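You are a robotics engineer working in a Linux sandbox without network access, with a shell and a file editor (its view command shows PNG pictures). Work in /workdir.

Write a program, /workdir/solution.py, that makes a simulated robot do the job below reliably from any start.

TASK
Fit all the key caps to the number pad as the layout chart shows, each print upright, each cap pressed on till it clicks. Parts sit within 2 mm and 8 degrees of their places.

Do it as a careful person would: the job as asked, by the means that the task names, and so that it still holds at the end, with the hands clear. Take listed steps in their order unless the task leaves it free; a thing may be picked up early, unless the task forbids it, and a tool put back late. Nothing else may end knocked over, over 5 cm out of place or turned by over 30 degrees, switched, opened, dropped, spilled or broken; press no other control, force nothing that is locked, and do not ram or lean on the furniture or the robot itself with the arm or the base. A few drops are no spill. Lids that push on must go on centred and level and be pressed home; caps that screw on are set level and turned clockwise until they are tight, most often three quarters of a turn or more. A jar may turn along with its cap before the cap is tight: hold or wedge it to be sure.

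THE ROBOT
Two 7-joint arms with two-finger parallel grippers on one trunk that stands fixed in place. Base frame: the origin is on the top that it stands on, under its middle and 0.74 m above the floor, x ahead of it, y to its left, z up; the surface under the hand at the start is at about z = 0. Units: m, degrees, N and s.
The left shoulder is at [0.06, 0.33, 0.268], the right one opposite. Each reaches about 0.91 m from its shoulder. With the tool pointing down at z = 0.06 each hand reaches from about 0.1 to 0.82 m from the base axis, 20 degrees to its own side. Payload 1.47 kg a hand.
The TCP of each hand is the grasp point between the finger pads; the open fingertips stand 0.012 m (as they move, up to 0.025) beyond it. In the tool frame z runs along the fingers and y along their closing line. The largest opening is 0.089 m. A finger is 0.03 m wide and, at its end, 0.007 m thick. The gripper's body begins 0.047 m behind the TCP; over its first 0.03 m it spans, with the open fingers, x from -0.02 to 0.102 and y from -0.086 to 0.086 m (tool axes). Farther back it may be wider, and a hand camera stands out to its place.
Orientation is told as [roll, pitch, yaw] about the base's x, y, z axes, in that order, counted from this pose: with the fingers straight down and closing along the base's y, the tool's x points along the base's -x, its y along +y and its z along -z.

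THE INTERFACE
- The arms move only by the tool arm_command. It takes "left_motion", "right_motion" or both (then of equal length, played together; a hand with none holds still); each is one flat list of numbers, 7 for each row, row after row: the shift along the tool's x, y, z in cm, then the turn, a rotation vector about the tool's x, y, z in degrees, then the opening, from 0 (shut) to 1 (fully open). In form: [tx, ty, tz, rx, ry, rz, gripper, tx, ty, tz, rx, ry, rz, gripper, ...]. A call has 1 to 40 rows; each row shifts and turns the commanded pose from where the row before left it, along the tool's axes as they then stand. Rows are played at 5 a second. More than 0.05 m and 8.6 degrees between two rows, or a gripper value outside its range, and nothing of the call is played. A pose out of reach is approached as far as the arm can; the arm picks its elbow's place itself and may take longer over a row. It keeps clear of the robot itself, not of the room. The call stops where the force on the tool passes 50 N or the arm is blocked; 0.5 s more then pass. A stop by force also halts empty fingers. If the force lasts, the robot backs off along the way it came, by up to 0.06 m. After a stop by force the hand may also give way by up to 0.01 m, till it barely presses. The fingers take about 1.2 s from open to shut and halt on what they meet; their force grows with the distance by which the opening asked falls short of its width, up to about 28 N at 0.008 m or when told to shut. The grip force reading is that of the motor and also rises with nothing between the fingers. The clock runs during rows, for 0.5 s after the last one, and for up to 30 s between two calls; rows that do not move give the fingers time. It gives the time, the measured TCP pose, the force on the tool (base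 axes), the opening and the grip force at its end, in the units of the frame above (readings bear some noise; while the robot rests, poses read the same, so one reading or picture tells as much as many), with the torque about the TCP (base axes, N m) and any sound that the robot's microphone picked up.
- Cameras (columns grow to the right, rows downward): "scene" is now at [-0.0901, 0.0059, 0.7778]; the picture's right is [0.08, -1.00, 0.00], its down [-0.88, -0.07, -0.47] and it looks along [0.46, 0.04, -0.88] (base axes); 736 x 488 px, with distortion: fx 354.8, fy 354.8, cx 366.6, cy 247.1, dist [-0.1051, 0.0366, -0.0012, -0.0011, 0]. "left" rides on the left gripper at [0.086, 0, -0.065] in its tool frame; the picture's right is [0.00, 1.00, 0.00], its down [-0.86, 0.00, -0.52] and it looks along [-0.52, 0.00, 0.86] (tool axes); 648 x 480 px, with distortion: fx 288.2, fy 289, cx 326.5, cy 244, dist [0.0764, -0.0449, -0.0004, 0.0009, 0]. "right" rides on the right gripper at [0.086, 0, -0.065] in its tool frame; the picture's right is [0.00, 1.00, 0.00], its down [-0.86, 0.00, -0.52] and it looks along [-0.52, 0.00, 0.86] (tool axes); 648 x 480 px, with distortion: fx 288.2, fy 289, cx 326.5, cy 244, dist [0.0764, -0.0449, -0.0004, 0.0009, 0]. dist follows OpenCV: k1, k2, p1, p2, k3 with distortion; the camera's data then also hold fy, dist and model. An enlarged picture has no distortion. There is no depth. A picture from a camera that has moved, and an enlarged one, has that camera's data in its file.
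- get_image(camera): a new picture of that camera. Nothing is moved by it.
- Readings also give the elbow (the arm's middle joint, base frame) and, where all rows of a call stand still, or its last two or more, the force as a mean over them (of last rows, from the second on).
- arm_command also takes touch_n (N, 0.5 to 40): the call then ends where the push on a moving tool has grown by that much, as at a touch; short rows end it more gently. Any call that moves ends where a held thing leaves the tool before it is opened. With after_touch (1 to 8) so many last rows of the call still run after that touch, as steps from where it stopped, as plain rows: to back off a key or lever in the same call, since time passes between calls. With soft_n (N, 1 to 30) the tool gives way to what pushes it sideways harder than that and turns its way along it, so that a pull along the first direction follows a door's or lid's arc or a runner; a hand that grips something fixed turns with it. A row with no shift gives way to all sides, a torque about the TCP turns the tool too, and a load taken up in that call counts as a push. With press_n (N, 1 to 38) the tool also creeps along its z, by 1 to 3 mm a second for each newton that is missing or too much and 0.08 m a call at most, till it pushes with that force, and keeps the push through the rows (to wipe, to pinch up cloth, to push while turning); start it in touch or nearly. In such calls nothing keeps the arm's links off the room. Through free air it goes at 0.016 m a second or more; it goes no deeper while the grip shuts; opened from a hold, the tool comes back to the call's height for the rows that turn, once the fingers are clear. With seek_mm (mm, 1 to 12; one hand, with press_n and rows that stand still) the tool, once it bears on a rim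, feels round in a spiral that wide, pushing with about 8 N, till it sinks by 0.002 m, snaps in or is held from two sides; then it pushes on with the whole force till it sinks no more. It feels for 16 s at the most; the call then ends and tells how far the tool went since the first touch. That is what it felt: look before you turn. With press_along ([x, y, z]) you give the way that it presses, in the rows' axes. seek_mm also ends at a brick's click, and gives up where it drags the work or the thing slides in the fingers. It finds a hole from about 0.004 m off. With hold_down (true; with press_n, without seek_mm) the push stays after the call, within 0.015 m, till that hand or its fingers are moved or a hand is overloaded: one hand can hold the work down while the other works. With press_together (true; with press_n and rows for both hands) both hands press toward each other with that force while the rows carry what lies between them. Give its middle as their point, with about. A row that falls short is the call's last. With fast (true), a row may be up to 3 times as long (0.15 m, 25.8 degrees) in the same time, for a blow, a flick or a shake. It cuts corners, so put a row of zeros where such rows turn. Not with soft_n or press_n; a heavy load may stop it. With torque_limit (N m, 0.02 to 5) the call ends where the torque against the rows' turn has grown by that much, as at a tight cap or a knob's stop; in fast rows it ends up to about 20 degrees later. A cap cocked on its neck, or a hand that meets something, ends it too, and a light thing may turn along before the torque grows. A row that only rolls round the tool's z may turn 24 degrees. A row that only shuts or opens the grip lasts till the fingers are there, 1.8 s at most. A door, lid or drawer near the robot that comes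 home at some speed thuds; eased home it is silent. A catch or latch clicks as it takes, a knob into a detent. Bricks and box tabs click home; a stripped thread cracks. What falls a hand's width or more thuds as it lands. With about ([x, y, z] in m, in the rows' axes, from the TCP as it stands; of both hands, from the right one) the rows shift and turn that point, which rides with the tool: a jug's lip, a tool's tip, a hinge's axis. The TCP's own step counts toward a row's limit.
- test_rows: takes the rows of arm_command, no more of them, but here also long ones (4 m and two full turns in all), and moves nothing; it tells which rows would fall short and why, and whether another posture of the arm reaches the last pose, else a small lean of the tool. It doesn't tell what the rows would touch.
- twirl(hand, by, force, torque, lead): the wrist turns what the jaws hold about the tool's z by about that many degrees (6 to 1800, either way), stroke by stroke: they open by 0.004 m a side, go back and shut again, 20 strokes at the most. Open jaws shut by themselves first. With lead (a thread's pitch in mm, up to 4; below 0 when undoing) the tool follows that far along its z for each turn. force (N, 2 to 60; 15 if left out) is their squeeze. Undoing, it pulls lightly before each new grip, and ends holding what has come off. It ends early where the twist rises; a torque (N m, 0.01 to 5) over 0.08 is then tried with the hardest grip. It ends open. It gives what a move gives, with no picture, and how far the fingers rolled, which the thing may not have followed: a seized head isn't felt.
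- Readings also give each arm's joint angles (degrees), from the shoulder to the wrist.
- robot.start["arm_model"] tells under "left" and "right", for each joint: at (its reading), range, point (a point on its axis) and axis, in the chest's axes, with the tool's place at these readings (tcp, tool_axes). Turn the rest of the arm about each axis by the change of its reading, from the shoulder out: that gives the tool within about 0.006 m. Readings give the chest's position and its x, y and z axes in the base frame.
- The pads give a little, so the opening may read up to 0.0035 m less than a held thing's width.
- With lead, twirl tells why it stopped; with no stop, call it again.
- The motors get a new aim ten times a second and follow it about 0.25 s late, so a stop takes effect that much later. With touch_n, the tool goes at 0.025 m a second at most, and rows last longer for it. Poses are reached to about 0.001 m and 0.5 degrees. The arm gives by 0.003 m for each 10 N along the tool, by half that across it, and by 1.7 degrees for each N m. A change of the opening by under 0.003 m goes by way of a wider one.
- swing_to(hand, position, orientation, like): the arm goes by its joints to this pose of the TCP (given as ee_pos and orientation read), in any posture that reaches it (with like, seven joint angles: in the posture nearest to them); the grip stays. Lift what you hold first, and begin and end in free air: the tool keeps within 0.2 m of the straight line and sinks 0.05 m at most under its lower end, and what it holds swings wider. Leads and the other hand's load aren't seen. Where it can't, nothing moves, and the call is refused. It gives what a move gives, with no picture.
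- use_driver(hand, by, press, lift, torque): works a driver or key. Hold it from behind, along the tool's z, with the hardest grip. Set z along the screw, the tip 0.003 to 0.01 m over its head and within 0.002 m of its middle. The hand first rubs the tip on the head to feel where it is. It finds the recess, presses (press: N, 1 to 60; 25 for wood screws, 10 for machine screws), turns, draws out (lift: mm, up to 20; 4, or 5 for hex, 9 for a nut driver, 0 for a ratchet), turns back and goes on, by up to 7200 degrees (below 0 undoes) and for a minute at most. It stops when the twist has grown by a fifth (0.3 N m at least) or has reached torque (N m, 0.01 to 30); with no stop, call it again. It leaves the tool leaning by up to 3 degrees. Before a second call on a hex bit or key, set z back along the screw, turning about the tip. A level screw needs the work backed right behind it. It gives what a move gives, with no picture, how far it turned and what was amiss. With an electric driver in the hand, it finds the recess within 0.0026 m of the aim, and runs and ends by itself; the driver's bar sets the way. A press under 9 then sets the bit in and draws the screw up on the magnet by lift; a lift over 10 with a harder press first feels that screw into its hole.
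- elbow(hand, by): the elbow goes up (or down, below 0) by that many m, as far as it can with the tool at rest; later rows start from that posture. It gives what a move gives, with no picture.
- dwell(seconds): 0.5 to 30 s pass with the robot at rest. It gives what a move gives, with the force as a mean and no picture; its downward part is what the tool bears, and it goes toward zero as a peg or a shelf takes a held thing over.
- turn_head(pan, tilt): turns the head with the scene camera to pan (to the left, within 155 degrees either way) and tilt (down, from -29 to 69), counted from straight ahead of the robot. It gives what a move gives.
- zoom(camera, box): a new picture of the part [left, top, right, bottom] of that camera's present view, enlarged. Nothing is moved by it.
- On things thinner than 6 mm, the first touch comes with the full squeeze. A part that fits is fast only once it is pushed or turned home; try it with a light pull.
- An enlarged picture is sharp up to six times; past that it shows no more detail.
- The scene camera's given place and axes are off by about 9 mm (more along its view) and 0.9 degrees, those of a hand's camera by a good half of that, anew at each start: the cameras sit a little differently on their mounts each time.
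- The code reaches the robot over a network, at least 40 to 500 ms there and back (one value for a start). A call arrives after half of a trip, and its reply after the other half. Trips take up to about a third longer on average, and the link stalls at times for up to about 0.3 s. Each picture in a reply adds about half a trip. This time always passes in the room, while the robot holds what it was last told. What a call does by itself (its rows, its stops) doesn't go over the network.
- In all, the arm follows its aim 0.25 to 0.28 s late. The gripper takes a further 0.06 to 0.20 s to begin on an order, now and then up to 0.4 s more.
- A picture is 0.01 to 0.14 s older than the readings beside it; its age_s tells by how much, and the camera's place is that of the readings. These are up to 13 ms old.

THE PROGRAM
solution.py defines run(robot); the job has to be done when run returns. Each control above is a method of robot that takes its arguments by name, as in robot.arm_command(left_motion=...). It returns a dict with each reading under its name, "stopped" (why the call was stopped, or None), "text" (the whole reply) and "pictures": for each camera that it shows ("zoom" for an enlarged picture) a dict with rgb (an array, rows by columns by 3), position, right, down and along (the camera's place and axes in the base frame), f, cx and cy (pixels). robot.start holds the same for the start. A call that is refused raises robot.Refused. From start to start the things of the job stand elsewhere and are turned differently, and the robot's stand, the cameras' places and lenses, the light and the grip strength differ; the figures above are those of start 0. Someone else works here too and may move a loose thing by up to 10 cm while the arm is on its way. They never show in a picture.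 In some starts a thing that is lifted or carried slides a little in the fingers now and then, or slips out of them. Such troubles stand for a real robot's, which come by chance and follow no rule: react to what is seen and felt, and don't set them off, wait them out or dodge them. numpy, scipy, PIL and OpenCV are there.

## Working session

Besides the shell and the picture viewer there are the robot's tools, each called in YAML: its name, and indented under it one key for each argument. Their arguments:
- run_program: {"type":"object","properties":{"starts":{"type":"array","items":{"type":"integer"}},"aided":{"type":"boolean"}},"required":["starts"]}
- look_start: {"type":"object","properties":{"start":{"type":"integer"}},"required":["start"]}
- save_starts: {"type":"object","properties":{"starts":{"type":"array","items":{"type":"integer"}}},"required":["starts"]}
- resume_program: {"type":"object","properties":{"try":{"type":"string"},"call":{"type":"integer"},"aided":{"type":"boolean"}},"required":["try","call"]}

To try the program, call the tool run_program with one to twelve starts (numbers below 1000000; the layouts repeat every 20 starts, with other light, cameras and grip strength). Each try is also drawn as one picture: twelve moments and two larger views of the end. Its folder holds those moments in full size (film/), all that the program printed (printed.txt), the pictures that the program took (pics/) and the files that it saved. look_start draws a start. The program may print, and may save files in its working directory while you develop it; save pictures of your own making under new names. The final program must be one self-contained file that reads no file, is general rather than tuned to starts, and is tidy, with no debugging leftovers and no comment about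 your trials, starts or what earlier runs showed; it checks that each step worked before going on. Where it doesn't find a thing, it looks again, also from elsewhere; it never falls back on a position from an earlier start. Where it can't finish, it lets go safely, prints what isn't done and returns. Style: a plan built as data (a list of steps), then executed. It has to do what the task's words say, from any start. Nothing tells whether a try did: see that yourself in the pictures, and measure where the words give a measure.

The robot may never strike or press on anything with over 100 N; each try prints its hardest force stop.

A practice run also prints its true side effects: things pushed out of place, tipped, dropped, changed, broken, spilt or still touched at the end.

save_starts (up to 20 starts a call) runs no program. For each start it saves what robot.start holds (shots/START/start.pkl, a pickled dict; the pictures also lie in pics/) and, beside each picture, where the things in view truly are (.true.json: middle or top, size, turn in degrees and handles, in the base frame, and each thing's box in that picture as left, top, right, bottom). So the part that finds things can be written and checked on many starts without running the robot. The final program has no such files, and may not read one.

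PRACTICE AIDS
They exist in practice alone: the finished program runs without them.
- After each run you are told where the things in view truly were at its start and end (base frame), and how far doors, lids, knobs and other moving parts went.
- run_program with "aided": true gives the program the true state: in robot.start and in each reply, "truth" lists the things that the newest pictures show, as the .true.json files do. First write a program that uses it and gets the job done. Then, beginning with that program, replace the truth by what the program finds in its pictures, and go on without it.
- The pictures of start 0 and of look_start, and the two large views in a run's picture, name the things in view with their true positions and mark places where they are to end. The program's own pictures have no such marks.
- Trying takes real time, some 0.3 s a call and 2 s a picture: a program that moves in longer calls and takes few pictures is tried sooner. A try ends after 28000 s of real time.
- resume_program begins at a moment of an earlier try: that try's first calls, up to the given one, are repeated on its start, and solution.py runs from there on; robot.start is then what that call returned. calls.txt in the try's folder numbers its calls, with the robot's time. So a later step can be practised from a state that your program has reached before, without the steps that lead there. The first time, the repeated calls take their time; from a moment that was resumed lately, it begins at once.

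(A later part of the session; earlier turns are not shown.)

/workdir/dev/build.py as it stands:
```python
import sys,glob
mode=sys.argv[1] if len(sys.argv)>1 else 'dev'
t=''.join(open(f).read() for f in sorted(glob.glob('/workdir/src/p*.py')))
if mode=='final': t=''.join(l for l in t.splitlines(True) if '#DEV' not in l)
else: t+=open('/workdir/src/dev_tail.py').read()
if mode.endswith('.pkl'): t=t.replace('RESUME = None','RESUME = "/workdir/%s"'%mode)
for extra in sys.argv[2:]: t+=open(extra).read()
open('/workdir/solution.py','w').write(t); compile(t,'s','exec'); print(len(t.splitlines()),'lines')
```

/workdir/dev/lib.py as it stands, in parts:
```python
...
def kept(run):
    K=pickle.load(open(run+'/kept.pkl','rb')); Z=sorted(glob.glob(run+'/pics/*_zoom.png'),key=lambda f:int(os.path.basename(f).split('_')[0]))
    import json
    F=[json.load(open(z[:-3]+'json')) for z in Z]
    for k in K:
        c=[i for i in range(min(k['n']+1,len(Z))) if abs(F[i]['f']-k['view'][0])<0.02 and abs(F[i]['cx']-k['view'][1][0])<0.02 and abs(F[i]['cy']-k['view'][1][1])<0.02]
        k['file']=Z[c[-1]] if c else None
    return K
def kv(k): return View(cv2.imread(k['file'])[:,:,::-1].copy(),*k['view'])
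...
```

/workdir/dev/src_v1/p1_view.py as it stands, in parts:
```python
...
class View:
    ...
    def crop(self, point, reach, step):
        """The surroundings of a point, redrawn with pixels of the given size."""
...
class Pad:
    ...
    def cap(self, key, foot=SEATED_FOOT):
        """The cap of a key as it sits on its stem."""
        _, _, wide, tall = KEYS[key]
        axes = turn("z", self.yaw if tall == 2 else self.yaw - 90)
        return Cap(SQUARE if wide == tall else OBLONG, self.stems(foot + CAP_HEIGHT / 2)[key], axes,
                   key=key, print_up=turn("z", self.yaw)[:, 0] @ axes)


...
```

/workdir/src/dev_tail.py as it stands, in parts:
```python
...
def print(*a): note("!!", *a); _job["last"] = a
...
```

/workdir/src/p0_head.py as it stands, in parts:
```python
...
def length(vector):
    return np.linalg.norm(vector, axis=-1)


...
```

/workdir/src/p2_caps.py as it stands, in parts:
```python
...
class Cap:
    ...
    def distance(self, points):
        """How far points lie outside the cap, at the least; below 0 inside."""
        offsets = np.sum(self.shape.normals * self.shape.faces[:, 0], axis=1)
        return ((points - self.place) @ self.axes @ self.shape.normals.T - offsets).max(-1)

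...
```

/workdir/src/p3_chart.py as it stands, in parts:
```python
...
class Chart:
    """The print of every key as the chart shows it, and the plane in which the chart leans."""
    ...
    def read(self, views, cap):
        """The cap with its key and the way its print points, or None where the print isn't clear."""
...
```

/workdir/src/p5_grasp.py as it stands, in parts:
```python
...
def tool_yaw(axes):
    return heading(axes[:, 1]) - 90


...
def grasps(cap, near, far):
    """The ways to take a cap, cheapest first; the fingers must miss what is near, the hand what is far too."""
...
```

run_program:
  starts: [202,204,207,210,212,214,216,218]

```text
start 202: the program ran to its end; ended at 828 s after 533 calls; force stops 0; side effects: none; picture: runs/015_start202/film.png
truly, at the start (base frame, m): key cap middle [0.199, 0.156, 0.02], turned 42.0 degrees; key cap middle [0.393, 0.269, 0.02], turned 86.0 degrees; key cap middle [0.468, -0.004, 0.02], turned 67.0 degrees; key cap middle [0.352, 0.231, 0.02], turned 119.0 degrees; key cap middle [0.443, -0.258, 0.02], turned -112.0 degrees; key cap middle [0.485, 0.309, 0.02], turned 54.0 degrees; key cap middle [0.44, -0.136, 0.02], turned -101.0 degrees; key cap middle [0.262, 0.178, 0.02], turned -1.0 degrees; key cap middle [0.501, -0.174, 0.02], turned -120.0 degrees; key cap middle [0.206, -0.155, 0.02], turned -32.0 degrees; key cap middle [0.428, 0.288, 0.02], turned -105.0 degrees; key cap middle [0.461, 0.366, 0.02], turned -125.0 degrees; key cap middle [0.239, 0.045, 0.02], turned -30.0 degrees; key cap middle [0.271, -0.266, 0.02], turned -45.0 degrees; key cap middle [0.492, 0.092, 0.02], turned 69.0 degrees; key cap middle [0.192, -0.003, 0.02], turned 67.0 degrees
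truly, at the end (base frame, m): key cap middle [0.383, 0.079, 0.042], turned -90.0 degrees; key cap middle [0.383, 0.06, 0.042], turned -90.0 degrees; key cap middle [0.383, 0.041, 0.042], turned -90.0 degrees; key cap middle [0.383, 0.021, 0.042], turned -90.0 degrees; key cap middle [0.364, 0.079, 0.042], turned -90.0 degrees; key cap middle [0.364, 0.06, 0.042], turned -90.0 degrees; key cap middle [0.364, 0.041, 0.042], turned -90.0 degrees; key cap middle [0.355, 0.021, 0.042], turned -90.0 degrees; key cap middle [0.345, 0.079, 0.042], turned -91.0 degrees; key cap middle [0.345, 0.06, 0.042], turned -90.0 degrees; key cap middle [0.345, 0.041, 0.042], turned -90.0 degrees; key cap middle [0.326, 0.079, 0.042], turned -90.0 degrees; key cap middle [0.326, 0.06, 0.042], turned -90.0 degrees; key cap middle [0.326, 0.04, 0.042], turned -90.0 degrees; key cap middle [0.317, 0.021, 0.042], turned -90.0 degrees; key cap middle [0.307, 0.069, 0.042], turned -91.0 degrees
All caps are fitted and have clicked home.

start 204: the program ran to its end; ended at 1763 s after 1212 calls; force stops 0; side effects: none; picture: runs/015_start204/film.png
truly, at the start (base frame, m): key cap middle [0.461, 0.28, 0.02], turned -36.0 degrees; key cap middle [0.436, 0.328, 0.02], turned 82.0 degrees; key cap middle [0.224, 0.308, 0.02], turned -5.0 degrees; key cap middle [0.401, 0.288, 0.02], turned -129.0 degrees; key cap middle [0.413, -0.156, 0.02], turned 97.0 degrees; key cap middle [0.272, 0.249, 0.02], turned 36.0 degrees; key cap middle [0.232, -0.01, 0.02], turned -51.0 degrees; key cap middle [0.148, 0.236, 0.006], turned -15.0 degrees; key cap middle [0.22, -0.064, 0.02], turned 34.0 degrees; key cap middle [0.493, 0.208, 0.02], turned 87.0 degrees; key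 cap middle [0.403, 0.394, 0.006], turned -64.0 degrees; key cap middle [0.243, 0.052, 0.02], turned -76.0 degrees; key cap middle [0.47, -0.023, 0.02], turned -124.0 degrees; key cap middle [0.294, -0.262, 0.02], turned -81.0 degrees; key cap middle [0.384, -0.308, 0.006], turned -100.0 degrees; key cap middle [0.451, -0.2, 0.02], turned -30.0 degrees
truly, at the end (base frame, m): key cap middle [0.384, 0.078, 0.042], turned -91.0 degrees; key cap middle [0.384, 0.059, 0.042], turned -90.0 degrees; key cap middle [0.384, 0.04, 0.042], turned -90.0 degrees; key cap middle [0.384, 0.021, 0.042], turned -88.0 degrees; key cap middle [0.365, 0.078, 0.042], turned -90.0 degrees; key cap middle [0.365, 0.059, 0.043], turned -90.0 degrees; key cap middle [0.365, 0.04, 0.042], turned -90.0 degrees; key cap middle [0.148, 0.236, 0.006], turned -15.0 degrees; key cap middle [0.346, 0.078, 0.042], turned -90.0 degrees; key cap middle [0.346, 0.059, 0.042], turned -91.0 degrees; key cap middle [0.346, 0.04, 0.042], turned -90.0 degrees; key cap middle [0.327, 0.078, 0.042], turned -90.0 degrees; key cap middle [0.327, 0.059, 0.042], turned -91.0 degrees; key cap middle [0.326, 0.04, 0.042], turned -90.0 degrees; key cap middle [0.317, 0.021, 0.042], turned -88.0 degrees; key cap middle [0.308, 0.069, 0.042], turned -90.0 degrees
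Not fitted: the key in row 2, column 4.

start 207: the program ran to its end; ended at 494 s after 338 calls; force stops 0; side effects: none; picture: runs/015_start207/film.png
truly, at the start (base frame, m): key cap middle [0.473, 0.079, 0.02], turned -147.0 degrees; key cap middle [0.166, -0.055, 0.006], turned -136.0 degrees; key cap middle [0.314, 0.166, 0.02], turned -105.0 degrees; key cap middle [0.372, 0.022, 0.02], turned -95.0 degrees; key cap middle [0.492, -0.248, 0.02], turned -86.0 degrees; key cap middle [0.151, 0.083, 0.006], turned 85.0 degrees; key cap middle [0.262, -0.368, 0.02], turned -104.0 degrees; key cap middle [0.426, -0.141, 0.02], turned 70.0 degrees; key cap middle [0.438, -0.296, 0.02], turned -150.0 degrees; key cap middle [0.364, 0.239, 0.02], turned -100.0 degrees; key cap middle [0.292, 0.248, 0.02], turned 133.0 degrees; key cap middle [0.406, 0.158, 0.02], turned 100.0 degrees; key cap middle [0.366, 0.092, 0.02], turned 45.0 degrees; key cap middle [0.299, -0.33, 0.02], turned -96.0 degrees; key cap middle [0.469, -0.369, 0.02], turned 132.0 degrees; key cap middle [0.395, -0.394, 0.014], turned -90.0 degrees
truly, at the end (base frame, m): key cap middle [0.383, -0.022, 0.042], turned -90.0 degrees; key cap middle [0.166, -0.055, 0.006], turned -136.0 degrees; key cap middle [0.383, -0.06, 0.042], turned -90.0 degrees; key cap middle [0.383, -0.079, 0.042], turned -90.0 degrees; key cap middle [0.492, -0.248, 0.02], turned -86.0 degrees; key cap middle [0.151, 0.083, 0.006], turned 85.0 degrees; key cap middle [0.262, -0.368, 0.02], turned -104.0 degrees; key cap middle [0.426, -0.141, 0.02], turned 70.0 degrees; key cap middle [0.438, -0.296, 0.02], turned -150.0 degrees; key cap middle [0.359, 0.148, 0.022], turned -64.0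 degrees; key cap middle [0.345, -0.06, 0.043], turned -90.0 degrees; key cap middle [0.326, -0.022, 0.043], turned -90.0 degrees; key cap middle [0.326, -0.041, 0.042], turned -90.0 degrees; key cap middle [0.299, -0.33, 0.02], turned -96.0 degrees; key cap middle [0.469, -0.369, 0.02], turned 132.0 degrees; key cap middle [0.395, -0.394, 0.014], turned -90.0 degrees
Not fitted: the key in row 1, column 2; the key in row 2, column 1; the key in row 2, column 2; the key in row 2, column 3; the key in row 2, column 4; the key in row 3, column 1; the key in row 3, column 2; the key in row 4, column 3; the key in row 4, column 4; the key in row 5, column 1; the key in row 5, column 3.

start 210: the program ran to its end; ended at 771 s after 603 calls; force stops 0; side effects: none; picture: runs/015_start210/film.png
truly, at the start (base frame, m): key cap middle [0.191, 0.21, 0.02], turned 135.0 degrees; key cap middle [0.41, -0.131, 0.02], turned -89.0 degrees; key cap middle [0.471, 0.081, 0.02], turned -83.0 degrees; key cap middle [0.441, 0.122, 0.02], turned 5.0 degrees; key cap middle [0.196, -0.307, 0.02], turned 46.0 degrees; key cap middle [0.374, 0.244, 0.02], turned 169.0 degrees; key cap middle [0.181, -0.198, 0.02], turned -23.0 degrees; key cap middle [0.471, 0.235, 0.02], turned 148.0 degrees; key cap middle [0.378, -0.398, 0.008], turned 88.0 degrees; key cap middle [0.203, 0.079, 0.02], turned -157.0 degrees; key cap middle [0.501, 0.122, 0.02], turned 89.0 degrees; key cap middle [0.201, 0.245, 0.02], turned -92.0 degrees; key cap middle [0.232, -0.243, 0.02], turned -92.0 degrees; key cap middle [0.218, -0.209, 0.02], turned 132.0 degrees; key cap middle [0.414, -0.405, 0.008], turned -92.0 degrees; key cap middle [0.466, -0.045, 0.02], turned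 -95.0 degrees
truly, at the end (base frame, m): key cap middle [0.383, -0.021, 0.042], turned -88.0 degrees; key cap middle [0.383, -0.041, 0.042], turned -90.0 degrees; key cap middle [0.383, -0.06, 0.042], turned -90.0 degrees; key cap middle [0.383, -0.079, 0.042], turned -90.0 degrees; key cap middle [0.364, -0.021, 0.042], turned -90.0 degrees; key cap middle [0.364, -0.04, 0.042], turned -90.0 degrees; key cap middle [0.364, -0.06, 0.042], turned -90.0 degrees; key cap middle [0.355, -0.079, 0.042], turned -90.0 degrees; key cap middle [0.345, -0.021, 0.042], turned -90.0 degrees; key cap middle [0.345, -0.04, 0.042], turned -90.0 degrees; key cap middle [0.345, -0.059, 0.043], turned -90.0 degrees; key cap middle [0.326, -0.021, 0.042], turned -89.0 degrees; key cap middle [0.326, -0.04, 0.042], turned -90.0 degrees; key cap middle [0.326, -0.059, 0.042], turned -90.0 degrees; key cap middle [0.317, -0.078, 0.042], turned -90.0 degrees; key cap middle [0.307, -0.031, 0.042], turned -90.0 degrees
All caps are fitted and have clicked home.

start 212: the program ran to its end; ended at 935 s after 753 calls; force stops 0; side effects: none; picture: runs/015_start212/film.png
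truly, at the start (base frame, m): key cap middle [0.389, -0.062, 0.02], turned -111.0 degrees; key cap middle [0.273, 0.074, 0.02], turned 16.0 degrees; key cap middle [0.186, 0.053, 0.02], turned -132.0 degrees; key cap middle [0.39, 0.034, 0.02], turned 179.0 degrees; key cap middle [0.413, -0.109, 0.02], turned 1.0 degrees; key cap middle [0.132, 0.239, 0.02], turned -53.0 degrees; key cap middle [0.394, -0.173, 0.02], turned 107.0 degrees; key cap middle [0.389, 0.26, 0.02], turned -164.0 degrees; key cap middle [0.453, -0.218, 0.02], turned -159.0 degrees; key cap middle [0.343, 0.309, 0.02], turned -38.0 degrees; key cap middle [0.112, 0.158, 0.008], turned 179.0 degrees; key cap middle [0.176, 0.256, 0.02], turned 3.0 degrees; key cap middle [0.22, -0.297, 0.02], turned -148.0 degrees; key cap middle [0.345, -0.24, 0.02], turned 169.0 degrees; key cap middle [0.203, -0.345, 0.014], turned 130.0 degrees; key cap middle [0.338, 0.091, 0.02], turned -38.0 degrees
truly, at the end (base frame, m): key cap middle [0.333, 0.028, 0.042], turned -89.0 degrees; key cap middle [0.333, 0.009, 0.042], turned -90.0 degrees; key cap middle [0.333, -0.01, 0.042], turned -91.0 degrees; key cap middle [0.333, -0.029, 0.042], turned -89.0 degrees; key cap middle [0.314, 0.028, 0.042], turned -89.0 degrees; key cap middle [0.132, 0.239, 0.02], turned -53.0 degrees; key cap middle [0.314, -0.01, 0.042], turned -88.0 degrees; key cap middle [0.305, -0.029, 0.042], turned -90.0 degrees; key cap middle [0.295, 0.029, 0.042], turned -90.0 degrees; key cap middle [0.295, 0.01, 0.042], turned -90.0 degrees; key cap middle [0.295, -0.01, 0.042], turned -88.0 degrees; key cap middle [0.276, 0.029, 0.042], turned -91.0 degrees; key cap middle [0.276, 0.01, 0.042], turned -90.0 degrees; key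 cap middle [0.276, -0.009, 0.042], turned -90.0 degrees; key cap middle [0.203, -0.345, 0.014], turned 129.0 degrees; key cap middle [0.257, 0.019, 0.042], turned -90.0 degrees
Not fitted: the key in row 2, column 2; the key in row 4, column 4.

start 214: the program ran to its end; ended at 913 s after 592 calls; force stops 0; side effects: none; picture: runs/015_start214/film.png
truly, at the start (base frame, m): key cap middle [0.258, 0.033, 0.02], turned 109.0 degrees; key cap middle [0.4, 0.351, 0.008], turned -82.0 degrees; key cap middle [0.354, 0.318, 0.02], turned -120.0 degrees; key cap middle [0.387, 0.26, 0.02], turned 53.0 degrees; key cap middle [0.194, -0.116, 0.02], turned -112.0 degrees; key cap middle [0.213, 0.364, 0.006], turned 138.0 degrees; key cap middle [0.234, -0.168, 0.02], turned -72.0 degrees; key cap middle [0.403, -0.09, 0.02], turned -47.0 degrees; key cap middle [0.211, -0.243, 0.02], turned 21.0 degrees; key cap middle [0.207, -0.012, 0.02], turned 23.0 degrees; key cap middle [0.484, 0.152, 0.02], turned 41.0 degrees; key cap middle [0.167, 0.096, 0.006], turned -122.0 degrees; key cap middle [0.156, -0.191, 0.008], turned -27.0 degrees; key cap middle [0.369, -0.347, 0.008], turned -136.0 degrees; key cap middle [0.321, -0.299, 0.02], turned -176.0 degrees; key cap middle [0.26, -0.303, 0.02], turned -116.0 degrees
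truly, at the end (base frame, m): key cap middle [0.383, 0.028, 0.042], turned -90.0 degrees; key cap middle [0.383, 0.009, 0.042], turned -90.0 degrees; key cap middle [0.383, -0.01, 0.042], turned -90.0 degrees; key cap middle [0.383, -0.029, 0.042], turned -90.0 degrees; key cap middle [0.364, 0.028, 0.042], turned -90.0 degrees; key cap middle [0.364, -0.01, 0.042], turned -90.0 degrees; key cap middle [0.355, -0.029, 0.042], turned -90.0 degrees; key cap middle [0.345, 0.009, 0.042], turned -91.0 degrees; key cap middle [0.345, -0.01, 0.042], turned -89.0 degrees; key cap middle [0.326, 0.028, 0.042], turned -90.0 degrees; key cap middle [0.361, -0.131, 0.022], turned -57.0 degrees; key cap middle [0.359, -0.229, 0.02], turned -103.0 degrees; key cap middle [0.317, -0.029, 0.042], turned -90.0 degrees; key cap middle [0.307, 0.019, 0.042], turned -91.0 degrees; key cap middle [0.307, -0.01, 0.042], turned -90.0 degrees; number pad middle [0.345, 0.0, 0.027], turned -90.0 degrees
Not fitted: the key in row 2, column 2; the key in row 3, column 1; the key in row 4, column 2; the key in row 4, column 3.

start 216: the program ran to its end; ended at 347 s after 271 calls; force stops 0; side effects: none; picture: runs/015_start216/film.png
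truly, at the start (base frame, m): key cap middle [0.414, 0.005, 0.02], turned -75.0 degrees; key cap middle [0.335, 0.366, 0.02], turned 49.0 degrees; key cap middle [0.2, -0.061, 0.02], turned -56.0 degrees; key cap middle [0.312, 0.323, 0.02], turned 171.0 degrees; key cap middle [0.202, -0.27, 0.02], turned 133.0 degrees; key cap middle [0.119, 0.028, 0.006], turned 2.0 degrees; key cap middle [0.396, -0.095, 0.02], turned 164.0 degrees; key cap middle [0.42, 0.324, 0.02], turned 126.0 degrees; key cap middle [0.429, -0.198, 0.02], turned 75.0 degrees; key cap middle [0.377, -0.054, 0.02], turned -76.0 degrees; key cap middle [0.313, 0.203, 0.02], turned 20.0 degrees; key cap middle [0.279, 0.401, 0.008], turned 118.0 degrees; key cap middle [0.139, 0.123, 0.02], turned -146.0 degrees; key cap middle [0.382, 0.053, 0.02], turned -106.0 degrees; key cap middle [0.309, -0.054, 0.02], turned 51.0 degrees; key cap middle [0.116, -0.101, 0.008], turned -83.0 degrees
truly, at the end (base frame, m): key cap middle [0.333, 0.078, 0.042], turned -90.0 degrees; key cap middle [0.333, 0.059, 0.042], turned -91.0 degrees; key cap middle [0.2, -0.061, 0.02], turned -56.0 degrees; key cap middle [0.333, 0.021, 0.042], turned -90.0 degrees; key cap middle [0.202, -0.27, 0.02], turned 133.0 degrees; key cap middle [0.314, 0.059, 0.042], turned -90.0 degrees; key cap middle [0.396, -0.095, 0.02], turned 164.0 degrees; key cap middle [0.305, 0.021, 0.042], turned -90.0 degrees; key cap middle [0.429, -0.198, 0.02], turned 75.0 degrees; key cap middle [0.377, -0.054, 0.02], turned -76.0 degrees; key cap middle [0.295, 0.04, 0.042], turned -90.0 degrees; key cap middle [0.35, 0.214, 0.02], turned 96.0 degrees; key cap middle [0.276, 0.059, 0.042], turned -90.0 degrees; key cap middle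 [0.276, 0.04, 0.042], turned -90.0 degrees; key cap middle [0.309, -0.054, 0.02], turned 51.0 degrees; key cap middle [0.116, -0.101, 0.008], turned -83.0 degrees
Not fitted: the key in row 1, column 3; the key in row 2, column 1; the key in row 2, column 3; the key in row 3, column 1; the key in row 3, column 2; the key in row 4, column 1; the key in row 4, column 4; the key in row 5, column 1; the key in row 5, column 3.

start 218: the program ran to its end; ended at 801 s after 595 calls; force stops 0; side effects: none; picture: runs/015_start218/film.png
truly, at the start (base frame, m): key cap middle [0.325, 0.136, 0.02], turned -63.0 degrees; key cap middle [0.316, -0.043, 0.02], turned 119.0 degrees; key cap middle [0.366, 0.163, 0.02], turned -150.0 degrees; key cap middle [0.215, 0.308, 0.02], turned -1.0 degrees; key cap middle [0.48, -0.11, 0.02], turned -78.0 degrees; key cap middle [0.28, 0.351, 0.02], turned -41.0 degrees; key cap middle [0.267, -0.02, 0.02], turned 82.0 degrees; key cap middle [0.171, 0.096, 0.016], turned 80.0 degrees; key cap middle [0.466, 0.044, 0.02], turned -147.0 degrees; key cap middle [0.401, 0.217, 0.02], turned 67.0 degrees; key cap middle [0.216, 0.005, 0.02], turned 87.0 degrees; key cap middle [0.423, 0.37, 0.02], turned -166.0 degrees; key cap middle [0.221, 0.091, 0.02], turned 157.0 degrees; key cap middle [0.339, -0.205, 0.02], turned -34.0 degrees; key cap middle [0.208, -0.236, 0.02], turned -56.0 degrees; key cap middle [0.286, -0.273, 0.02], turned 141.0 degrees
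truly, at the end (base frame, m): key cap middle [0.384, 0.078, 0.042], turned -90.0 degrees; key cap middle [0.384, 0.059, 0.042], turned -90.0 degrees; key cap middle [0.384, 0.04, 0.042], turned -90.0 degrees; key cap middle [0.384, 0.021, 0.042], turned -90.0 degrees; key cap middle [0.365, 0.078, 0.042], turned -90.0 degrees; key cap middle [0.365, 0.059, 0.042], turned -88.0 degrees; key cap middle [0.365, 0.04, 0.042], turned -91.0 degrees; key cap middle [0.355, 0.021, 0.042], turned -90.0 degrees; key cap middle [0.346, 0.078, 0.042], turned -90.0 degrees; key cap middle [0.345, 0.059, 0.042], turned -90.0 degrees; key cap middle [0.345, 0.04, 0.042], turned -89.0 degrees; key cap middle [0.326, 0.078, 0.042], turned -91.0 degrees; key cap middle [0.326, 0.059, 0.042], turned -90.0 degrees; key cap middle [0.326, 0.04, 0.042], turned -90.0 degrees; key cap middle [0.317, 0.021, 0.042], turned -90.0 degrees; key cap middle [0.307, 0.069, 0.043], turned -90.0 degrees
All caps are fitted and have clicked home.
```

```bash
cd /workdir; for s in 207 216 214; do echo "== $s"; grep '!!\|sound\|end,' runs/015_start$s/log.txt | cut -c1-170 | head -9; done; cat runs/015_start*/log.txt | grep -o "pressed.*" | awk '{print ($2<0.7?"low":"proud"), $4, $6, $8}' | sort | uniq -c
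```

```text
== 207
  72 #46 !! Step pick: the fingers shut to 0 mm, not on the cap's 18 mm.
 174 #115 !! Step carry: the cap has moved in the fingers.
 316 #210 !! Step carry: the left arm stopped: stopped in row 7 (left hand): the held thing left the tool; the commanded pose is now the measured one.
 318 #212 !! Step put_down: the cap slipped out of the fingers.
 423 #277 !! Step pick: the left arm stopped: stopped in row 2 (left hand): the held thing left the tool; the commanded pose is now the measured one.
 424 #279 !! Step put_down: the cap slipped out of the fingers.
 469 #314 !! Step inspect: the left hand can't look at x = 0.361, y = 0.146.
 469 #322 !! Step inspect: the left hand can't look at x = 0.151, y = 0.083.
 474 #323 !! Step park: the left arm stopped: out of reach.
== 216
 329 #253 !! Step inspect: the left hand can't look at x = 0.352, y = 0.213.
 330 #254 !! Step park: the left arm stopped: out of reach.
 332 #255 !! Step let_go: the left arm stopped: out of reach.
 332 #256 !! Step park: the left arm stopped: out of reach.
 334 #257 !! Step let_go: the left arm stopped: out of reach.
 334 #258 !! Step park: the left arm stopped: out of reach.
 335 #259 !! Step let_go: the left arm stopped: out of reach.
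 336 #260 !! Step park: the left arm stopped: out of reach.
 337 #261 !! Step let_go: the left arm stopped: out of reach.
== 214
 549 #354 !! Step inspect: the right hand finds no grip on the cap at x = 0.211, y = -0.243.
 852 #547 !! Step inspect: the cap at x = 0.361, y = -0.131 can't be made ready.
 887 #574 !! Step inspect: the right hand can't look at x = 0.361, y = -0.229.
 891 #575 !! Step park: the right arm stopped: out of reach.
 892 #576 !! Step let_go: the right arm stopped: out of reach.
 893 #577 !! Step park: the right arm stopped: out of reach.
 895 #578 !! Step let_go: the right arm stopped: out of reach.
 896 #579 !! Step park: the right arm stopped: out of reach.
 897 #580 !! Step let_go: the right arm stopped: out of reach.
     99 low 0 True 1
      4 low 10 True 1
      4 proud 0 True 0
      6 proud 0 True 1
```

```bash
cd /workdir && grep -v states runs/015_start216/trace.txt | grep -B10 -A3 "can't look" | cut -c1-230 | head -16; echo; grep -v states runs/015_start214/trace.txt | grep -B14 "can't look" | cut -c1-200 | grep -v "^  test" | tail -7; grep -v states runs/015_start207/trace.txt | grep -B14 "can't look at x = 0.361" | cut -c1-200 | grep -v "^  test" | tail -5
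```

```text
l 329.1 [307.  207.1  57.2] e [-0.2 -0.5 -0.7] [-0.4, 59.9, -172.1] F [-0.2, 0.0, -0.4] w 0.0296 j [  45   -9   18  178 -102   54  168]  
inspect left [351.68 213.24  21.  ] tilt 18 score 0.88 again 0
  test left hand would fall short: row 2, 3, 4, 5 (row 2: the arm would meet the robot's body; short by 0.017 m and 0.0 degrees; another posture of the arm r
  test left hand would fall short: row 2, 3, 4, 5 (row 2: the arm would meet the robot's body; short by 0.017 m and 0.0 degrees; another posture of the arm r
  test left hand would fall short: row 2, 3, 4, 5 (row 2: the arm would meet the robot's body; short by 0.017 m and 0.0 degrees; another posture of the arm r
  test left hand would fall short: row 2, 3, 4, 5 (row 2: the arm would meet the robot's body; short by 0.017 m and 0.0 degrees; another posture of the arm r
  test left hand would fall short: row 2, 3, 4, 5 (row 2: the arm would meet the robot's body; short by 0.017 m and 0.0 degrees; another posture of the arm r
  test left hand would fall short: row 2, 3, 4, 5 (row 2: the arm would meet the robot's body; short by 0.017 m and 0.0 degrees; another posture of the arm r
  test left hand would fall short: row 2, 3, 4, 5 (row 2: the arm would meet the robot's body; short by 0.017 m and 0.0 degrees; another posture of the arm r
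  test left hand would fall short: row 2, 3, 4, 5 (row 2: the arm would meet the robot's body; short by 0.017 m and 0.0 degrees; another posture of the arm r
!! Step inspect: the left hand can't look at x = 0.352, y = 0.213.
l 330.4 [307.  206.3  89.1] e [   0.    -0.8 -150.9] [-0.2, 60.4, -171.9] F [0.4, 0.3, -0.3] w 0.0296 j [ 46 -24  17 181 -94  49 155]  ['left hand out of reach, approached as far as the arm can: row 1 (row 1: the arm would meet']
!! Step park: the left arm stopped: out of reach.
l 331.6 [305.8 206.4  89. ] e [ 24.6   3.9 -14.9] [-0.3, 60.4, -172.0] F [-0.1, -0.2, -0.4] w 0.0296 j [ 44 -25  20 181 -93  48 154]  ['left hand out of reach, approached as far as the arm can: row 3 (row 3: joint 4 at its end']

r 876.4 [ 361.2 -229.7  105.7] e [-0.1 -0.6  0.7] [-0.2, 0.0, 168.3] F [-1.1, -0.1, 0.2] w 0.0175 j [-14 -21  34 157  18  42  17]  
r 881.3 [ 341.8 -225.4   56.5] e [ 1.  -0.4  0.1] [0.1, 60.1, 168.6] F [0.3, 0.2, -0.1] w 0.0175 j [  29   -6   21  175 -112   53  169]  
r 884.0 [ 341.6 -224.9   41. ] e [0.8 0.1 5.6] [0.2, 60.0, 168.5] F [0.8, -0.1, 0.9] w 0.0175 j [  29    0   22  173 -114   57  173] stopped in row 9 (right hand): the force on the tool changed 
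  put down [ 361.33 -229.13   14.  ] yaw -191 pitch 60 [ 0.8   0.06 -0.38]
r 886.6 [ 316.8 -219.2   57.5] e [0.7 0.5 0.5] [0.2, 60.1, 168.6] F [0.8, 0.8, -0.8] w 0.0297 j [  34   -9   26  177 -102   53  168]  
inspect right [ 361.33 -229.13   21.  ] tilt 18 score 0.91 again 0
!! Step inspect: the right hand can't look at x = 0.361, y = -0.229.
l 466.6 [351.  164.3  40.7] e [-0.   0.2  6.2] [-0.4, 60.1, 118.3] F [0.1, 1.8, 1.7] w 0.0175 j [  38    4  -32  168  120   58 -171] stopped in row 9 (left hand): the force on the tool changed  
  put down [360.75 146.21  14.  ] yaw -241 pitch 60 [-0.01  0.2   0.23]
l 469.0 [338.8 187.5  55.7] e [ 0.2  0.4 -1. ] [0.4, 59.9, 119.0] F [0.0, 0.8, -0.3] w 0.0299 j [  34   -4  -36  172  110   53 -168]  
inspect left [360.75 146.21  21.  ] tilt 110 score 0.99 again 0
!! Step inspect: the left hand can't look at x = 0.361, y = 0.146.
```

```bash
cd /workdir && for s in 204 212; do echo "== $s"; grep '!!\|sound\|end,' runs/015_start$s/log.txt | cut -c1-130 | head -14; done; for s in 202 210 218; do echo "== $s"; grep '!!\|sound\|end,' runs/015_start$s/log.txt | cut -c1-130; done; python - <<'E'
import pickle,numpy as np
s=pickle.load(open('/workdir/shots/0/start.pkl','rb')); m=s['arm_model']['left']
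print({k:v for k,v in m.items() if k!='joints'})
for j in m['joints']: print(j)
E
```

```text
== 204
 125 #80 !! Step carry: the cap has moved in the fingers.
 152 #96   sound heard: thud
 152 #96 !! Step carry: the left arm stopped: stopped in row 3 (left hand): the held thing left the tool; the commanded pose is no
 153 #98 !! Step put_down: the cap slipped out of the fingers.
 310 #191 !! Step pick: the fingers shut to 0 mm, not on the cap's 18 mm.
 407 #253 !! Step carry: the cap has moved in the fingers.
 415 #258 !! Step put_down: the left arm stopped: stopped in row 8 (left hand): the held thing left the tool; the commanded pose i
 568 #366 !! Step inspect: the left hand can't look at x = 0.148, y = 0.235.
 568 #372 !! Step inspect: the left hand can't look at x = 0.402, y = 0.394.
 721 #462   sound heard: thud
 721 #462 !! Step carry: the right arm stopped: stopped in row 14 (right hand): the held thing left the tool; the commanded pose i
 724 #464 !! Step put_down: the cap slipped out of the fingers.
 731 #482 !! Step inspect: the left hand can't look at x = 0.148, y = 0.236.
 895 #577 !! Step carry: the right arm stopped: stopped in row 8 (right hand): the held thing left the tool; the commanded pose is
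== 212
 294 #201 !! Step inspect: the left hand can't look at x = 0.133, y = 0.240.
 470 #320 !! Step inspect: no cap lies at x = 0.389, y = -0.062 now.
 671 #472 !! Step inspect: the left hand can't look at x = 0.133, y = 0.240.
 722 #514 !! Step inspect: the right hand can't look at x = 0.133, y = 0.240.
 734 #528 !! Step inspect: the left hand can't look at x = 0.133, y = 0.240.
 746 #548 !! Step inspect: the left hand can't look at x = 0.133, y = 0.240.
 762 #551 !! Step inspect: no cap lies at x = 0.476, y = 0.012 now.
 762 #557 !! Step inspect: the left hand can't look at x = -0.002, y = 0.045.
 786 #575 !! Step inspect: no cap lies at x = 0.476, y = 0.014 now.
 793 #583 !! Step inspect: the left hand can't look at x = -0.002, y = 0.045.
 795 #592 !! Step inspect: the right hand can't look at x = 0.133, y = 0.240.
 798 #612 !! Step inspect: the left hand can't look at x = 0.133, y = 0.240.
 831 #623 !! Step pick: the fingers met something on their way to a cap.
 836 #645 !! Step inspect: the left hand can't look at x = 0.133, y = 0.240.
== 202
 214 #137 !! Step inspect: no cap lies at x = 0.503, y = 0.094 now.
 377 #244 !! Step seat: the left arm stopped: stopped in row 1 (left hand): the held thing left the tool; the commanded pose is no
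 379 #246 !! Step put_down: the cap slipped out of the fingers.
 626 #405   sound heard: thud
 626 #405 !! Step carry: the right arm stopped: stopped in row 5 (right hand): the held thing left the tool; the commanded pose is
 628 #407 !! Step put_down: the cap slipped out of the fingers.
 828 #533 !! All caps are fitted and have clicked home.
 828 #533 end, real 1338 s, cpu 78
== 210
 287 #231 !! Step pick: the fingers shut to 0 mm, not on the cap's 18 mm.
 428 #345 !! Step pick: the right arm stopped: out of reach.
 771 #603 !! All caps are fitted and have clicked home.
 771 #603 end, real 1237 s, cpu 87
== 218
  71 #48 !! Step pick: the fingers shut to 0 mm, not on the cap's 18 mm.
 373 #279 !! Step inspect: no cap lies at x = 0.287, y = 0.357 now.
 474 #355 !! Step inspect: no cap lies at x = 0.161, y = 0.099 now.
 589 #438 !! Step inspect: the right hand finds no grip on the cap at x = 0.480, y = -0.111.
 720 #543 !! Step inspect: the right hand finds no grip on the cap at x = 0.479, y = -0.111.
 801 #595 !! All caps are fitted and have clicked home.
 801 #595 end, real 1220 s, cpu 76
{'at': [81.34, -49.65, -44.24, 125.12, -32.35, 94.18, -133.53], 'range': [[-175.0, 175.0], [-116.0, 118.0], [-175.0, 175.0], [-3.0, 181.0], [-175.0, 175.0], [-95.0, 178.0], [-175.0, 175.0]], 'point': [[0.06, 0.33, 0.0], [0.06, 0.33, 0.0], [0.0264, 0.5507, 0.1897], [0.0663, 0.5322, 0.2184], [0.3282, 0.3167, 0.3092], [0.3282, 0.3167, 0.3092], [0.3809, 0.2617, 0.2123]], 'axis': [[0.0, 0.0, -1.0], [0.9886, 0.1506, 0.0], [0.1148, -0.7534, -0.6475], [0.6403, 0.5544, -0.5317], [-0.6873, 0.7226, -0.0741], [0.7245, 0.6893, 0.0024], [-0.0025, -0.0008, 1.0]], 'slides': [False, False, False, False, False, False, False], 'tcp': [0.3812, 0.2618, 0.0625], 'tool_axes': [[-1.0, -0.0009, -0.0025], [-0.0009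, 1.0, 0.0008], [0.0025, 0.0008, -1.0]]}Traceback (most recent call last):
  File "<stdin>", line 4, in <module>
KeyError: 'joints'
```

```bash
cd /workdir && f() { grep -v states runs/015_start$1/trace.txt | grep -m$3 -B9 "$2" | grep "^  test" | tail -${4:-8} | sed 's/.*fall short: //; s/row [0-9, ]*(//; s/and 0.0 degrees//' | cut -c1-95; echo; }; f 212 "left hand can't look at x = 0.133" 1; f 212 "right hand can't look at x = 0.133" 1 4; f 204 "can't look at x = 0.402" 1 2; grep -v states runs/015_start210/trace.txt | grep -B4 "Step pick: the right arm" | cut -c1-260; grep "0.20[0-9], y = -0.34\|\[ *20[0-9]\.[0-9]* *-34" runs/015_start212/log.txt | cut -c1-120 | head -5
```

```text
row 6: joint 2, 4 at its end (1 is at the shoulder); short by 0.021 m and 3.0 degrees; no clear
row 16: joint 2, 4 at its end (1 is at the shoulder); short by 0.017 m and 8.0 degrees; another
row 27: joint 2, 4 at its end (1 is at the shoulder); short by 0.006 m and 4.0 degrees; no clea
row 7: joint 2, 4 at its end (1 is at the shoulder); short by 0.008 m and 1.0 degrees; no clear
row 14: joint 2, 4 at its end (1 is at the shoulder); short by 0.012 m and 6.0 degrees; no clea
row 24: joint 2, 4 at its end (1 is at the shoulder); short by 0.011 m and 7.0 degrees; no clea

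row 16: the arm would meet the other arm; short by 0.031 m and 1.0 degrees; no clear posture re
row 15: the arm would meet the other arm; short by 0.017 m and 3.0 degrees; no clear posture re
row 15: the arm would meet the other arm; short by 0.031 m and 3.0 degrees; no clear posture re
row 21: the arm would meet the other arm; short by 0.031 m and 7.0 degrees; no clear posture re

row 1: the arm would meet the robot's body; short by 0.043 m and 7.0 degrees; another posture o
row 1: the arm would meet the robot's body; short by 0.

  grasp cost -8.8 yaw -92 pitch 0 [ 0.    0.   27.69] 25 None key 12
r 426.1 [ 231.  -242.8   77.8] e [-1.1  0.4  0.3] [0.1, 0.3, -92.2] F [0.9, 0.6, 0.1] w 0.0243 j [ 13 -52  23 181  24  50 -76]  
r 426.9 [ 232.1 -242.8   77.8] e [-0.   0.4  0.3] [0.1, 0.3, -92.2] F [0.7, -0.7, 0.1] w 0.0243 j [ 13 -51  23 181  23  50 -76]  
r 427.7 [ 232.4 -242.6   76.6] e [ 0.3  0.6 29.1] [-0.4, -0.2, -92.3] F [0.0, 0.4, -0.3] w 0.0249 j [ 12 -50  23 181  23  50 -76]  ['right hand out of reach, approached as far as the arm can: row 1 (row 1: the arm would mee']
!! Step pick: the right arm stopped: out of reach.
```

```bash
cd /workdir && cat > dev/t_h.py <<'E'
exec(open('dev/lib.py').read())
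ims=[cv2.imread('runs/015_start212/pics/000_scene.png')[:,:,::-1]]
K=kept('runs/015_start212')
for P in ([0.203,-0.345,0.014],[0.133,0.24,0.02]):
  P=np.array(P); S=[k for k in K if k['tag']=='scan' and np.all(np.abs(k['middle']-P[:2])<k['half'])]
  ims.append(cv2.resize(kv(S[0]).crop(P,0.12,0.0005).rgb,(488,488)))
cv2.imwrite('v/a.png',np.hstack([np.uint8(i) for i in ims])[:,:,::-1])
E
python dev/t_h.py
```

```text
(no output)
```

View /workdir/v/a.png

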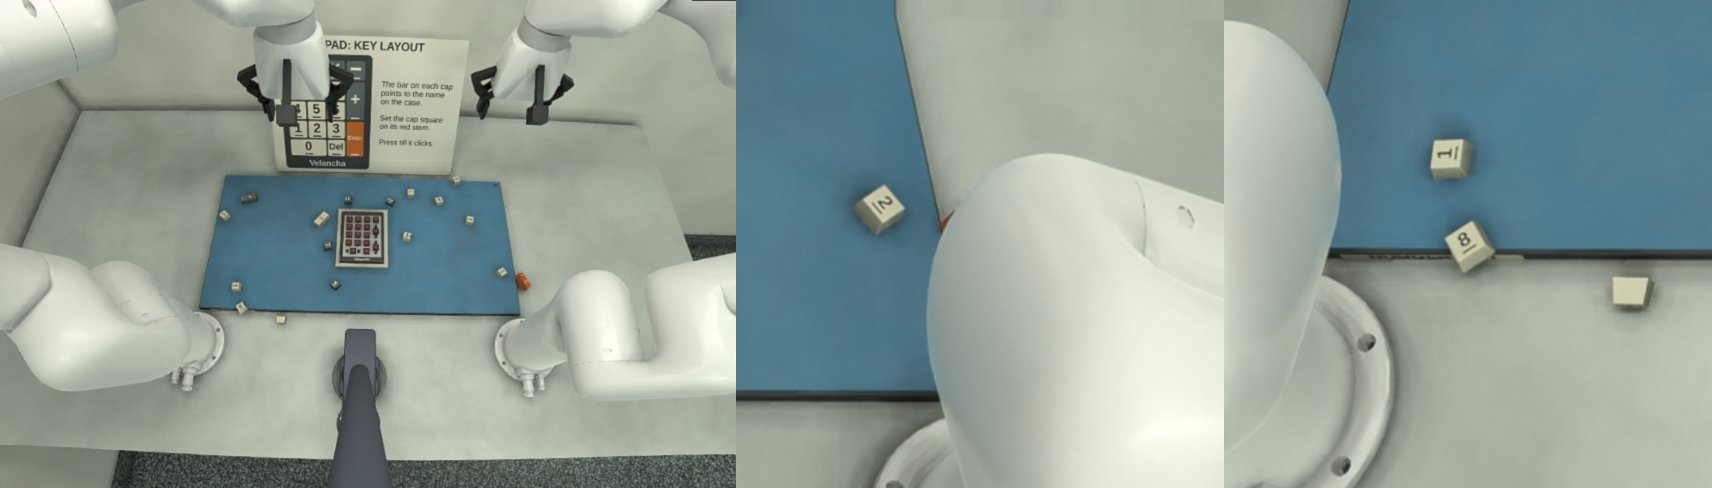

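```bash
cd /workdir && grep -A4 "slipped\|put_down: the left arm" runs/015_start20[247]/log.txt | grep -v "slipped\|put_down:\|^--\|first\|grasp" | cut -c15-150 | head -24; grep -B1 -A1 "no cap lies" runs/015_start218/log.txt | cut -c1-110;  grep -B3 -m1 "no grip" runs/015_start218/log.txt | cut -c1-170; grep -B9 "made ready" runs/015_start214/log.txt | cut -c1-120
```

```text
202/log.txt- 385 #256 survey 7 fitted; doubts [] loose [1.11 0.98 0.96 0.94 0.94 0.94 0.93 0.89 0.84 0.83 0.44 0.42 0.26]
202/log.txt- 385 #256 inspect left [385.59 124.84  19.94] tilt 0 score 0.94 again 0
202/log.txt- 636 #417 survey 13 fitted; doubts [] loose [0.95 0.9  0.89 0.82 0.4  0.23 0.21]
202/log.txt- 636 #417 inspect right [ 501.41 -173.84   19.93] tilt 0 score 0.82 again 0
204/log.txt- 158 #108 survey 1 fitted; doubts [] loose [1.27 1.2  1.08 1.04 1.01 1.   1.   1.   0.99 0.97 0.97 0.96 0.93 0.92 0.92 0.8  
204/log.txt- 158 #108 inspect left [345.48 180.49  19.95] tilt 0 score 0.97 again 0
204/log.txt- 421 #268 survey 5 fitted; doubts [] loose [1.27 1.2  1.08 1.04 1.01 1.   1.   0.99 0.97 0.96 0.93 0.8  0.5  0.41 0.3 ]
204/log.txt- 421 #268 inspect left [318.46 181.46  19.94] tilt 0 score 0.97 again 0
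204/log.txt- 731 #474 survey 11 fitted; doubts [] loose [1.27 1.21 1.07 1.05 0.99 0.8  0.42 0.31 0.18]
204/log.txt- 731 #474 inspect left [147.58 235.68   5.92] tilt 180 score 1.07 again 1
204/log.txt- 731 #475   test left hand would fall short: row 13, 14, 15, 16, 17 (row 13: the arm would meet the robot's body; short by 0
204/log.txt- 731 #476   test left hand would fall short: row 14, 15, 16, 17 (row 14: the arm would meet the robot's body; short by 0.007
204/log.txt- 903 #589 survey 13 fitted; doubts [] loose [1.27 1.12 1.07 0.98 0.42 0.31 0.15]
204/log.txt- 903 #589 inspect right [336.51 -50.6   19.94] tilt 0 score 1.12 again 0
207/log.txt- 326 #222 survey 5 fitted; doubts [] loose [1.16 1.08 1.04 1.02 0.99 0.92 0.89 0.88 0.85 0.85 0.82 0.45 0.41 0.17 0.17]
207/log.txt- 326 #222 inspect left [292.5  247.91  19.95] tilt 0 score 1.04 again 0
207/log.txt- 430 #289 survey 6 fitted; doubts [] loose [1.16 1.08 1.06 1.01 0.99 0.91 0.88 0.88 0.85 0.82 0.45 0.44 0.41 0.16]
207/log.txt- 430 #289 inspect left [375.89 154.36  19.94] tilt 180 score 1.06 again 0
207/log.txt- 448 #295   two views [375.69 154.28  20.02] tilt 180 score 0.99
 370 #276 inspect left [286.52 357.45   5.96] tilt 0 score 0.47 again 1
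 373 #279 !! Step inspect: no cap lies at x = 0.287, y = 0.357 now.
 373 #279 inspect left [422.77 370.04  19.93] tilt 0 score 0.86 again 0
--
 471 #352 inspect left [161.16  99.02   5.94] tilt 0 score 0.48 again 1
 474 #355 !! Step inspect: no cap lies at x = 0.161, y = 0.099 now.
 478 #357 inspect right [316.03 -43.18  19.94] tilt 0 score 0.92 again 0
 586 #435   pressed 0.2 pitch 0 felt True snaps 1
 586 #435 inspect right [ 480.32 -110.23   19.94] tilt 0 score 1.00 again 0
 589 #438   first [ 479.82 -110.57   19.91] tilt 0 score 1.12 key 4 0.97/0.58 others []
 589 #438 !! Step inspect: the right hand finds no grip on the cap at x = 0.480, y = -0.111.
 808 #519   put down [ 402.07 -196.31   14.  ] yaw -69 pitch 0 [-0.42  0.2  -0.26]
 811 #520 inspect right [ 402.07 -196.31   21.  ] tilt 90 score 1.01 again 0
 814 #523   first [ 400.47 -196.28   22.04] tilt 98 score 1.05 key False 0.98/0.27 others []
 818 #526   two views [ 400.68 -196.81   21.55] tilt 98 score 0.99
 818 #527   grasp cost 10.0 yaw -158 pitch 0 [ 0.    0.   25.95] 25 0 key None
 837 #538   put down [ 361.11 -130.94   14.  ] yaw -147 pitch 0 [-0.71 -0.09 -0.79]
 840 #539 inspect right [ 361.11 -130.94   21.  ] tilt 98 score 0.99 again 0
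 847 #544   first [ 360.41 -130.74   22.04] tilt 98 score 1.05 key False 0.98/0.27 others []
 852 #547   two views [ 360.57 -131.04   21.8 ] tilt 97 score 0.98
 852 #547 !! Step inspect: the cap at x = 0.361, y = -0.131 can't be made ready.
```

```bash
cd /workdir && cat >> dev/lib.py <<'E'
class _U(pickle.Unpickler):
    def persistent_load(s, p): return globals()[p[1]] if p[0] == "g" else None if p[0] == "r" else np.load(p[1])
def state(run,n):
    return _U(open(glob.glob('runs/%s/states/*_%d.pkl'%(run,n))[0],'rb')).load()
Chart.last=''
def keep(*a,**k): pass
E
cat > dev/t_h.py <<'E'
exec(open('dev/lib.py').read())
job,plan=state('015_start218',435); cap=replace(plan[0][2],key=4,print_up=np.array([0,1.,0]))
print(job.chart.foot,job.chart.normal, job.chart.distance(cap.place))
print([(c.place*1000,round(c.score,2)) for c in job.loose if length(c.place-cap.place)<0.16])
G=grasps(cap,[job.table.mat],[job.chart]); print(len(G),[(round(tool_yaw(g.axes)),round(g.cost,1)) for g in G[:8]])
E
python dev/t_h.py; grep "two views\|grasp.*key None\|put down\|test" runs/015_start214/log.txt | tail -22 | head -17 | cut -c1-130; grep -A2 "inspect left \[ 4[78].*-1[01]" runs/015_start218/log.txt | cut -c1-120
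```

```text
[[ 0.55  0.26  0.  ]
 [ 0.53 -0.2   0.  ]] [-0.93  0.17  0.33] 0.007224594312282014
[(array([ 480.32, -110.23,   19.94]), np.float64(1.0)), (array([ 491.21, -257.63,   19.95]), np.float64(0.08)), (array([ 490.87, -112.65,    5.95]), np.float64(0.44))]
17 [(11, np.float64(1.4)), (11, np.float64(2.1)), (11, np.float64(2.5)), (11, np.float64(2.7)), (11, np.float64(4.7)), (11, np.float64(4.8)), (11, np.float64(5.0)), (11, np.float64(5.5))]
 745 #479   put down [ 320.45 -196.49   14.  ] yaw -243 pitch 0 [-1.34 -0.52 -0.49]
 761 #488   two views [ 317.96 -197.23   21.72] tilt 97 score 0.99
 761 #489   grasp cost 10.0 yaw -152 pitch 0 [ 0.    0.   25.92] 25 0 key None
 780 #500   put down [ 402.   -163.58   14.  ] yaw -154 pitch 0 [ 0.11 -0.11 -0.12]
 790 #507   two views [ 401.36 -163.89   21.6 ] tilt 97 score 1.01
 790 #508   grasp cost 10.3 yaw -66 pitch 0 [-0.    0.   28.16] 19 0 key None
 808 #519   put down [ 402.07 -196.31   14.  ] yaw -69 pitch 0 [-0.42  0.2  -0.26]
 818 #526   two views [ 400.68 -196.81   21.55] tilt 98 score 0.99
 818 #527   grasp cost 10.0 yaw -158 pitch 0 [ 0.    0.   25.95] 25 0 key None
 837 #538   put down [ 361.11 -130.94   14.  ] yaw -147 pitch 0 [-0.71 -0.09 -0.79]
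 852 #547   two views [ 360.57 -131.04   21.8 ] tilt 97 score 0.98
 861 #553   two views [ 369.26 -346.85    7.62] tilt 98 score 0.91
 861 #554   grasp cost 6.4 yaw -226 pitch -20 [-6.   -0.   27.68] 20 60 key None
 884 #565   put down [ 361.33 -229.13   14.  ] yaw -191 pitch 60 [ 0.8   0.06 -0.38]
 887 #567   test right hand would fall short: row 2, 3, 4 (row 2: joint 4 at its end (1 is at the shoulder); short by 0.012 m and 
 887 #568   test right hand would fall short: row 2, 3, 4 (row 2: joint 4 at its end (1 is at the shoulder); short by 0.012 m and 
 887 #569   test right hand would fall short: row 2, 3, 4 (row 2: joint 4 at its end (1 is at the shoulder); short by 0.012 m and 
 725 #551 inspect left [ 480.36 -110.24   19.94] tilt 0 score 1.00 again 2
 736 #554   first [ 480.18 -110.18   19.9 ] tilt 0 score 1.10 key 4 0.97/0.59 others []
 736 #555   grasp cost 1.4 yaw 12 pitch -10 [-6.    0.   26.45] 25 -10 key 4
```

```bash
cd /workdir && cat > dev/x_park.py <<'E'

def run(robot):
    robot.turn_head(pan=0, tilt=58)
    for like, pos in (([-24.6, -46, 0, 139.6, 0, 86.4, -84.6], (0.30, 0.44, 0.30)), ([-70, -46, 30, 139.6, 30, 86.4, -84.6], (0.30, 0.44, 0.30)),
                      ([-70, -30, 40, 139.6, 30, 86.4, -84.6], (0.30, 0.52, 0.30)), ([40, -46, -50, 139.6, -40, 86.4, -84.6], (0.30, 0.44, 0.30)),
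                      ([-55, -30, 0, 139.6, 0, 86.4, -84.6], (0.22, 0.56, 0.30)), ([80, -46, -80, 139.6, -50, 86.4, -84.6], (0.33, 0.44, 0.30))):
        for hand, side in (("left", 1), ("right", -1)):
            r = robot.swing_to(hand=hand, position=[pos[0], pos[1] * side, pos[2]], orientation=[0, 0, 120 * side], like=like)
        builtins.print(np.round(r["left_joint angles"]), np.round(r["right_joint angles"]), r["left_elbow"])
        robot.get_image(camera="scene")
E
python dev/build.py dev dev/x_park.py
```

```text
1719 lines
```

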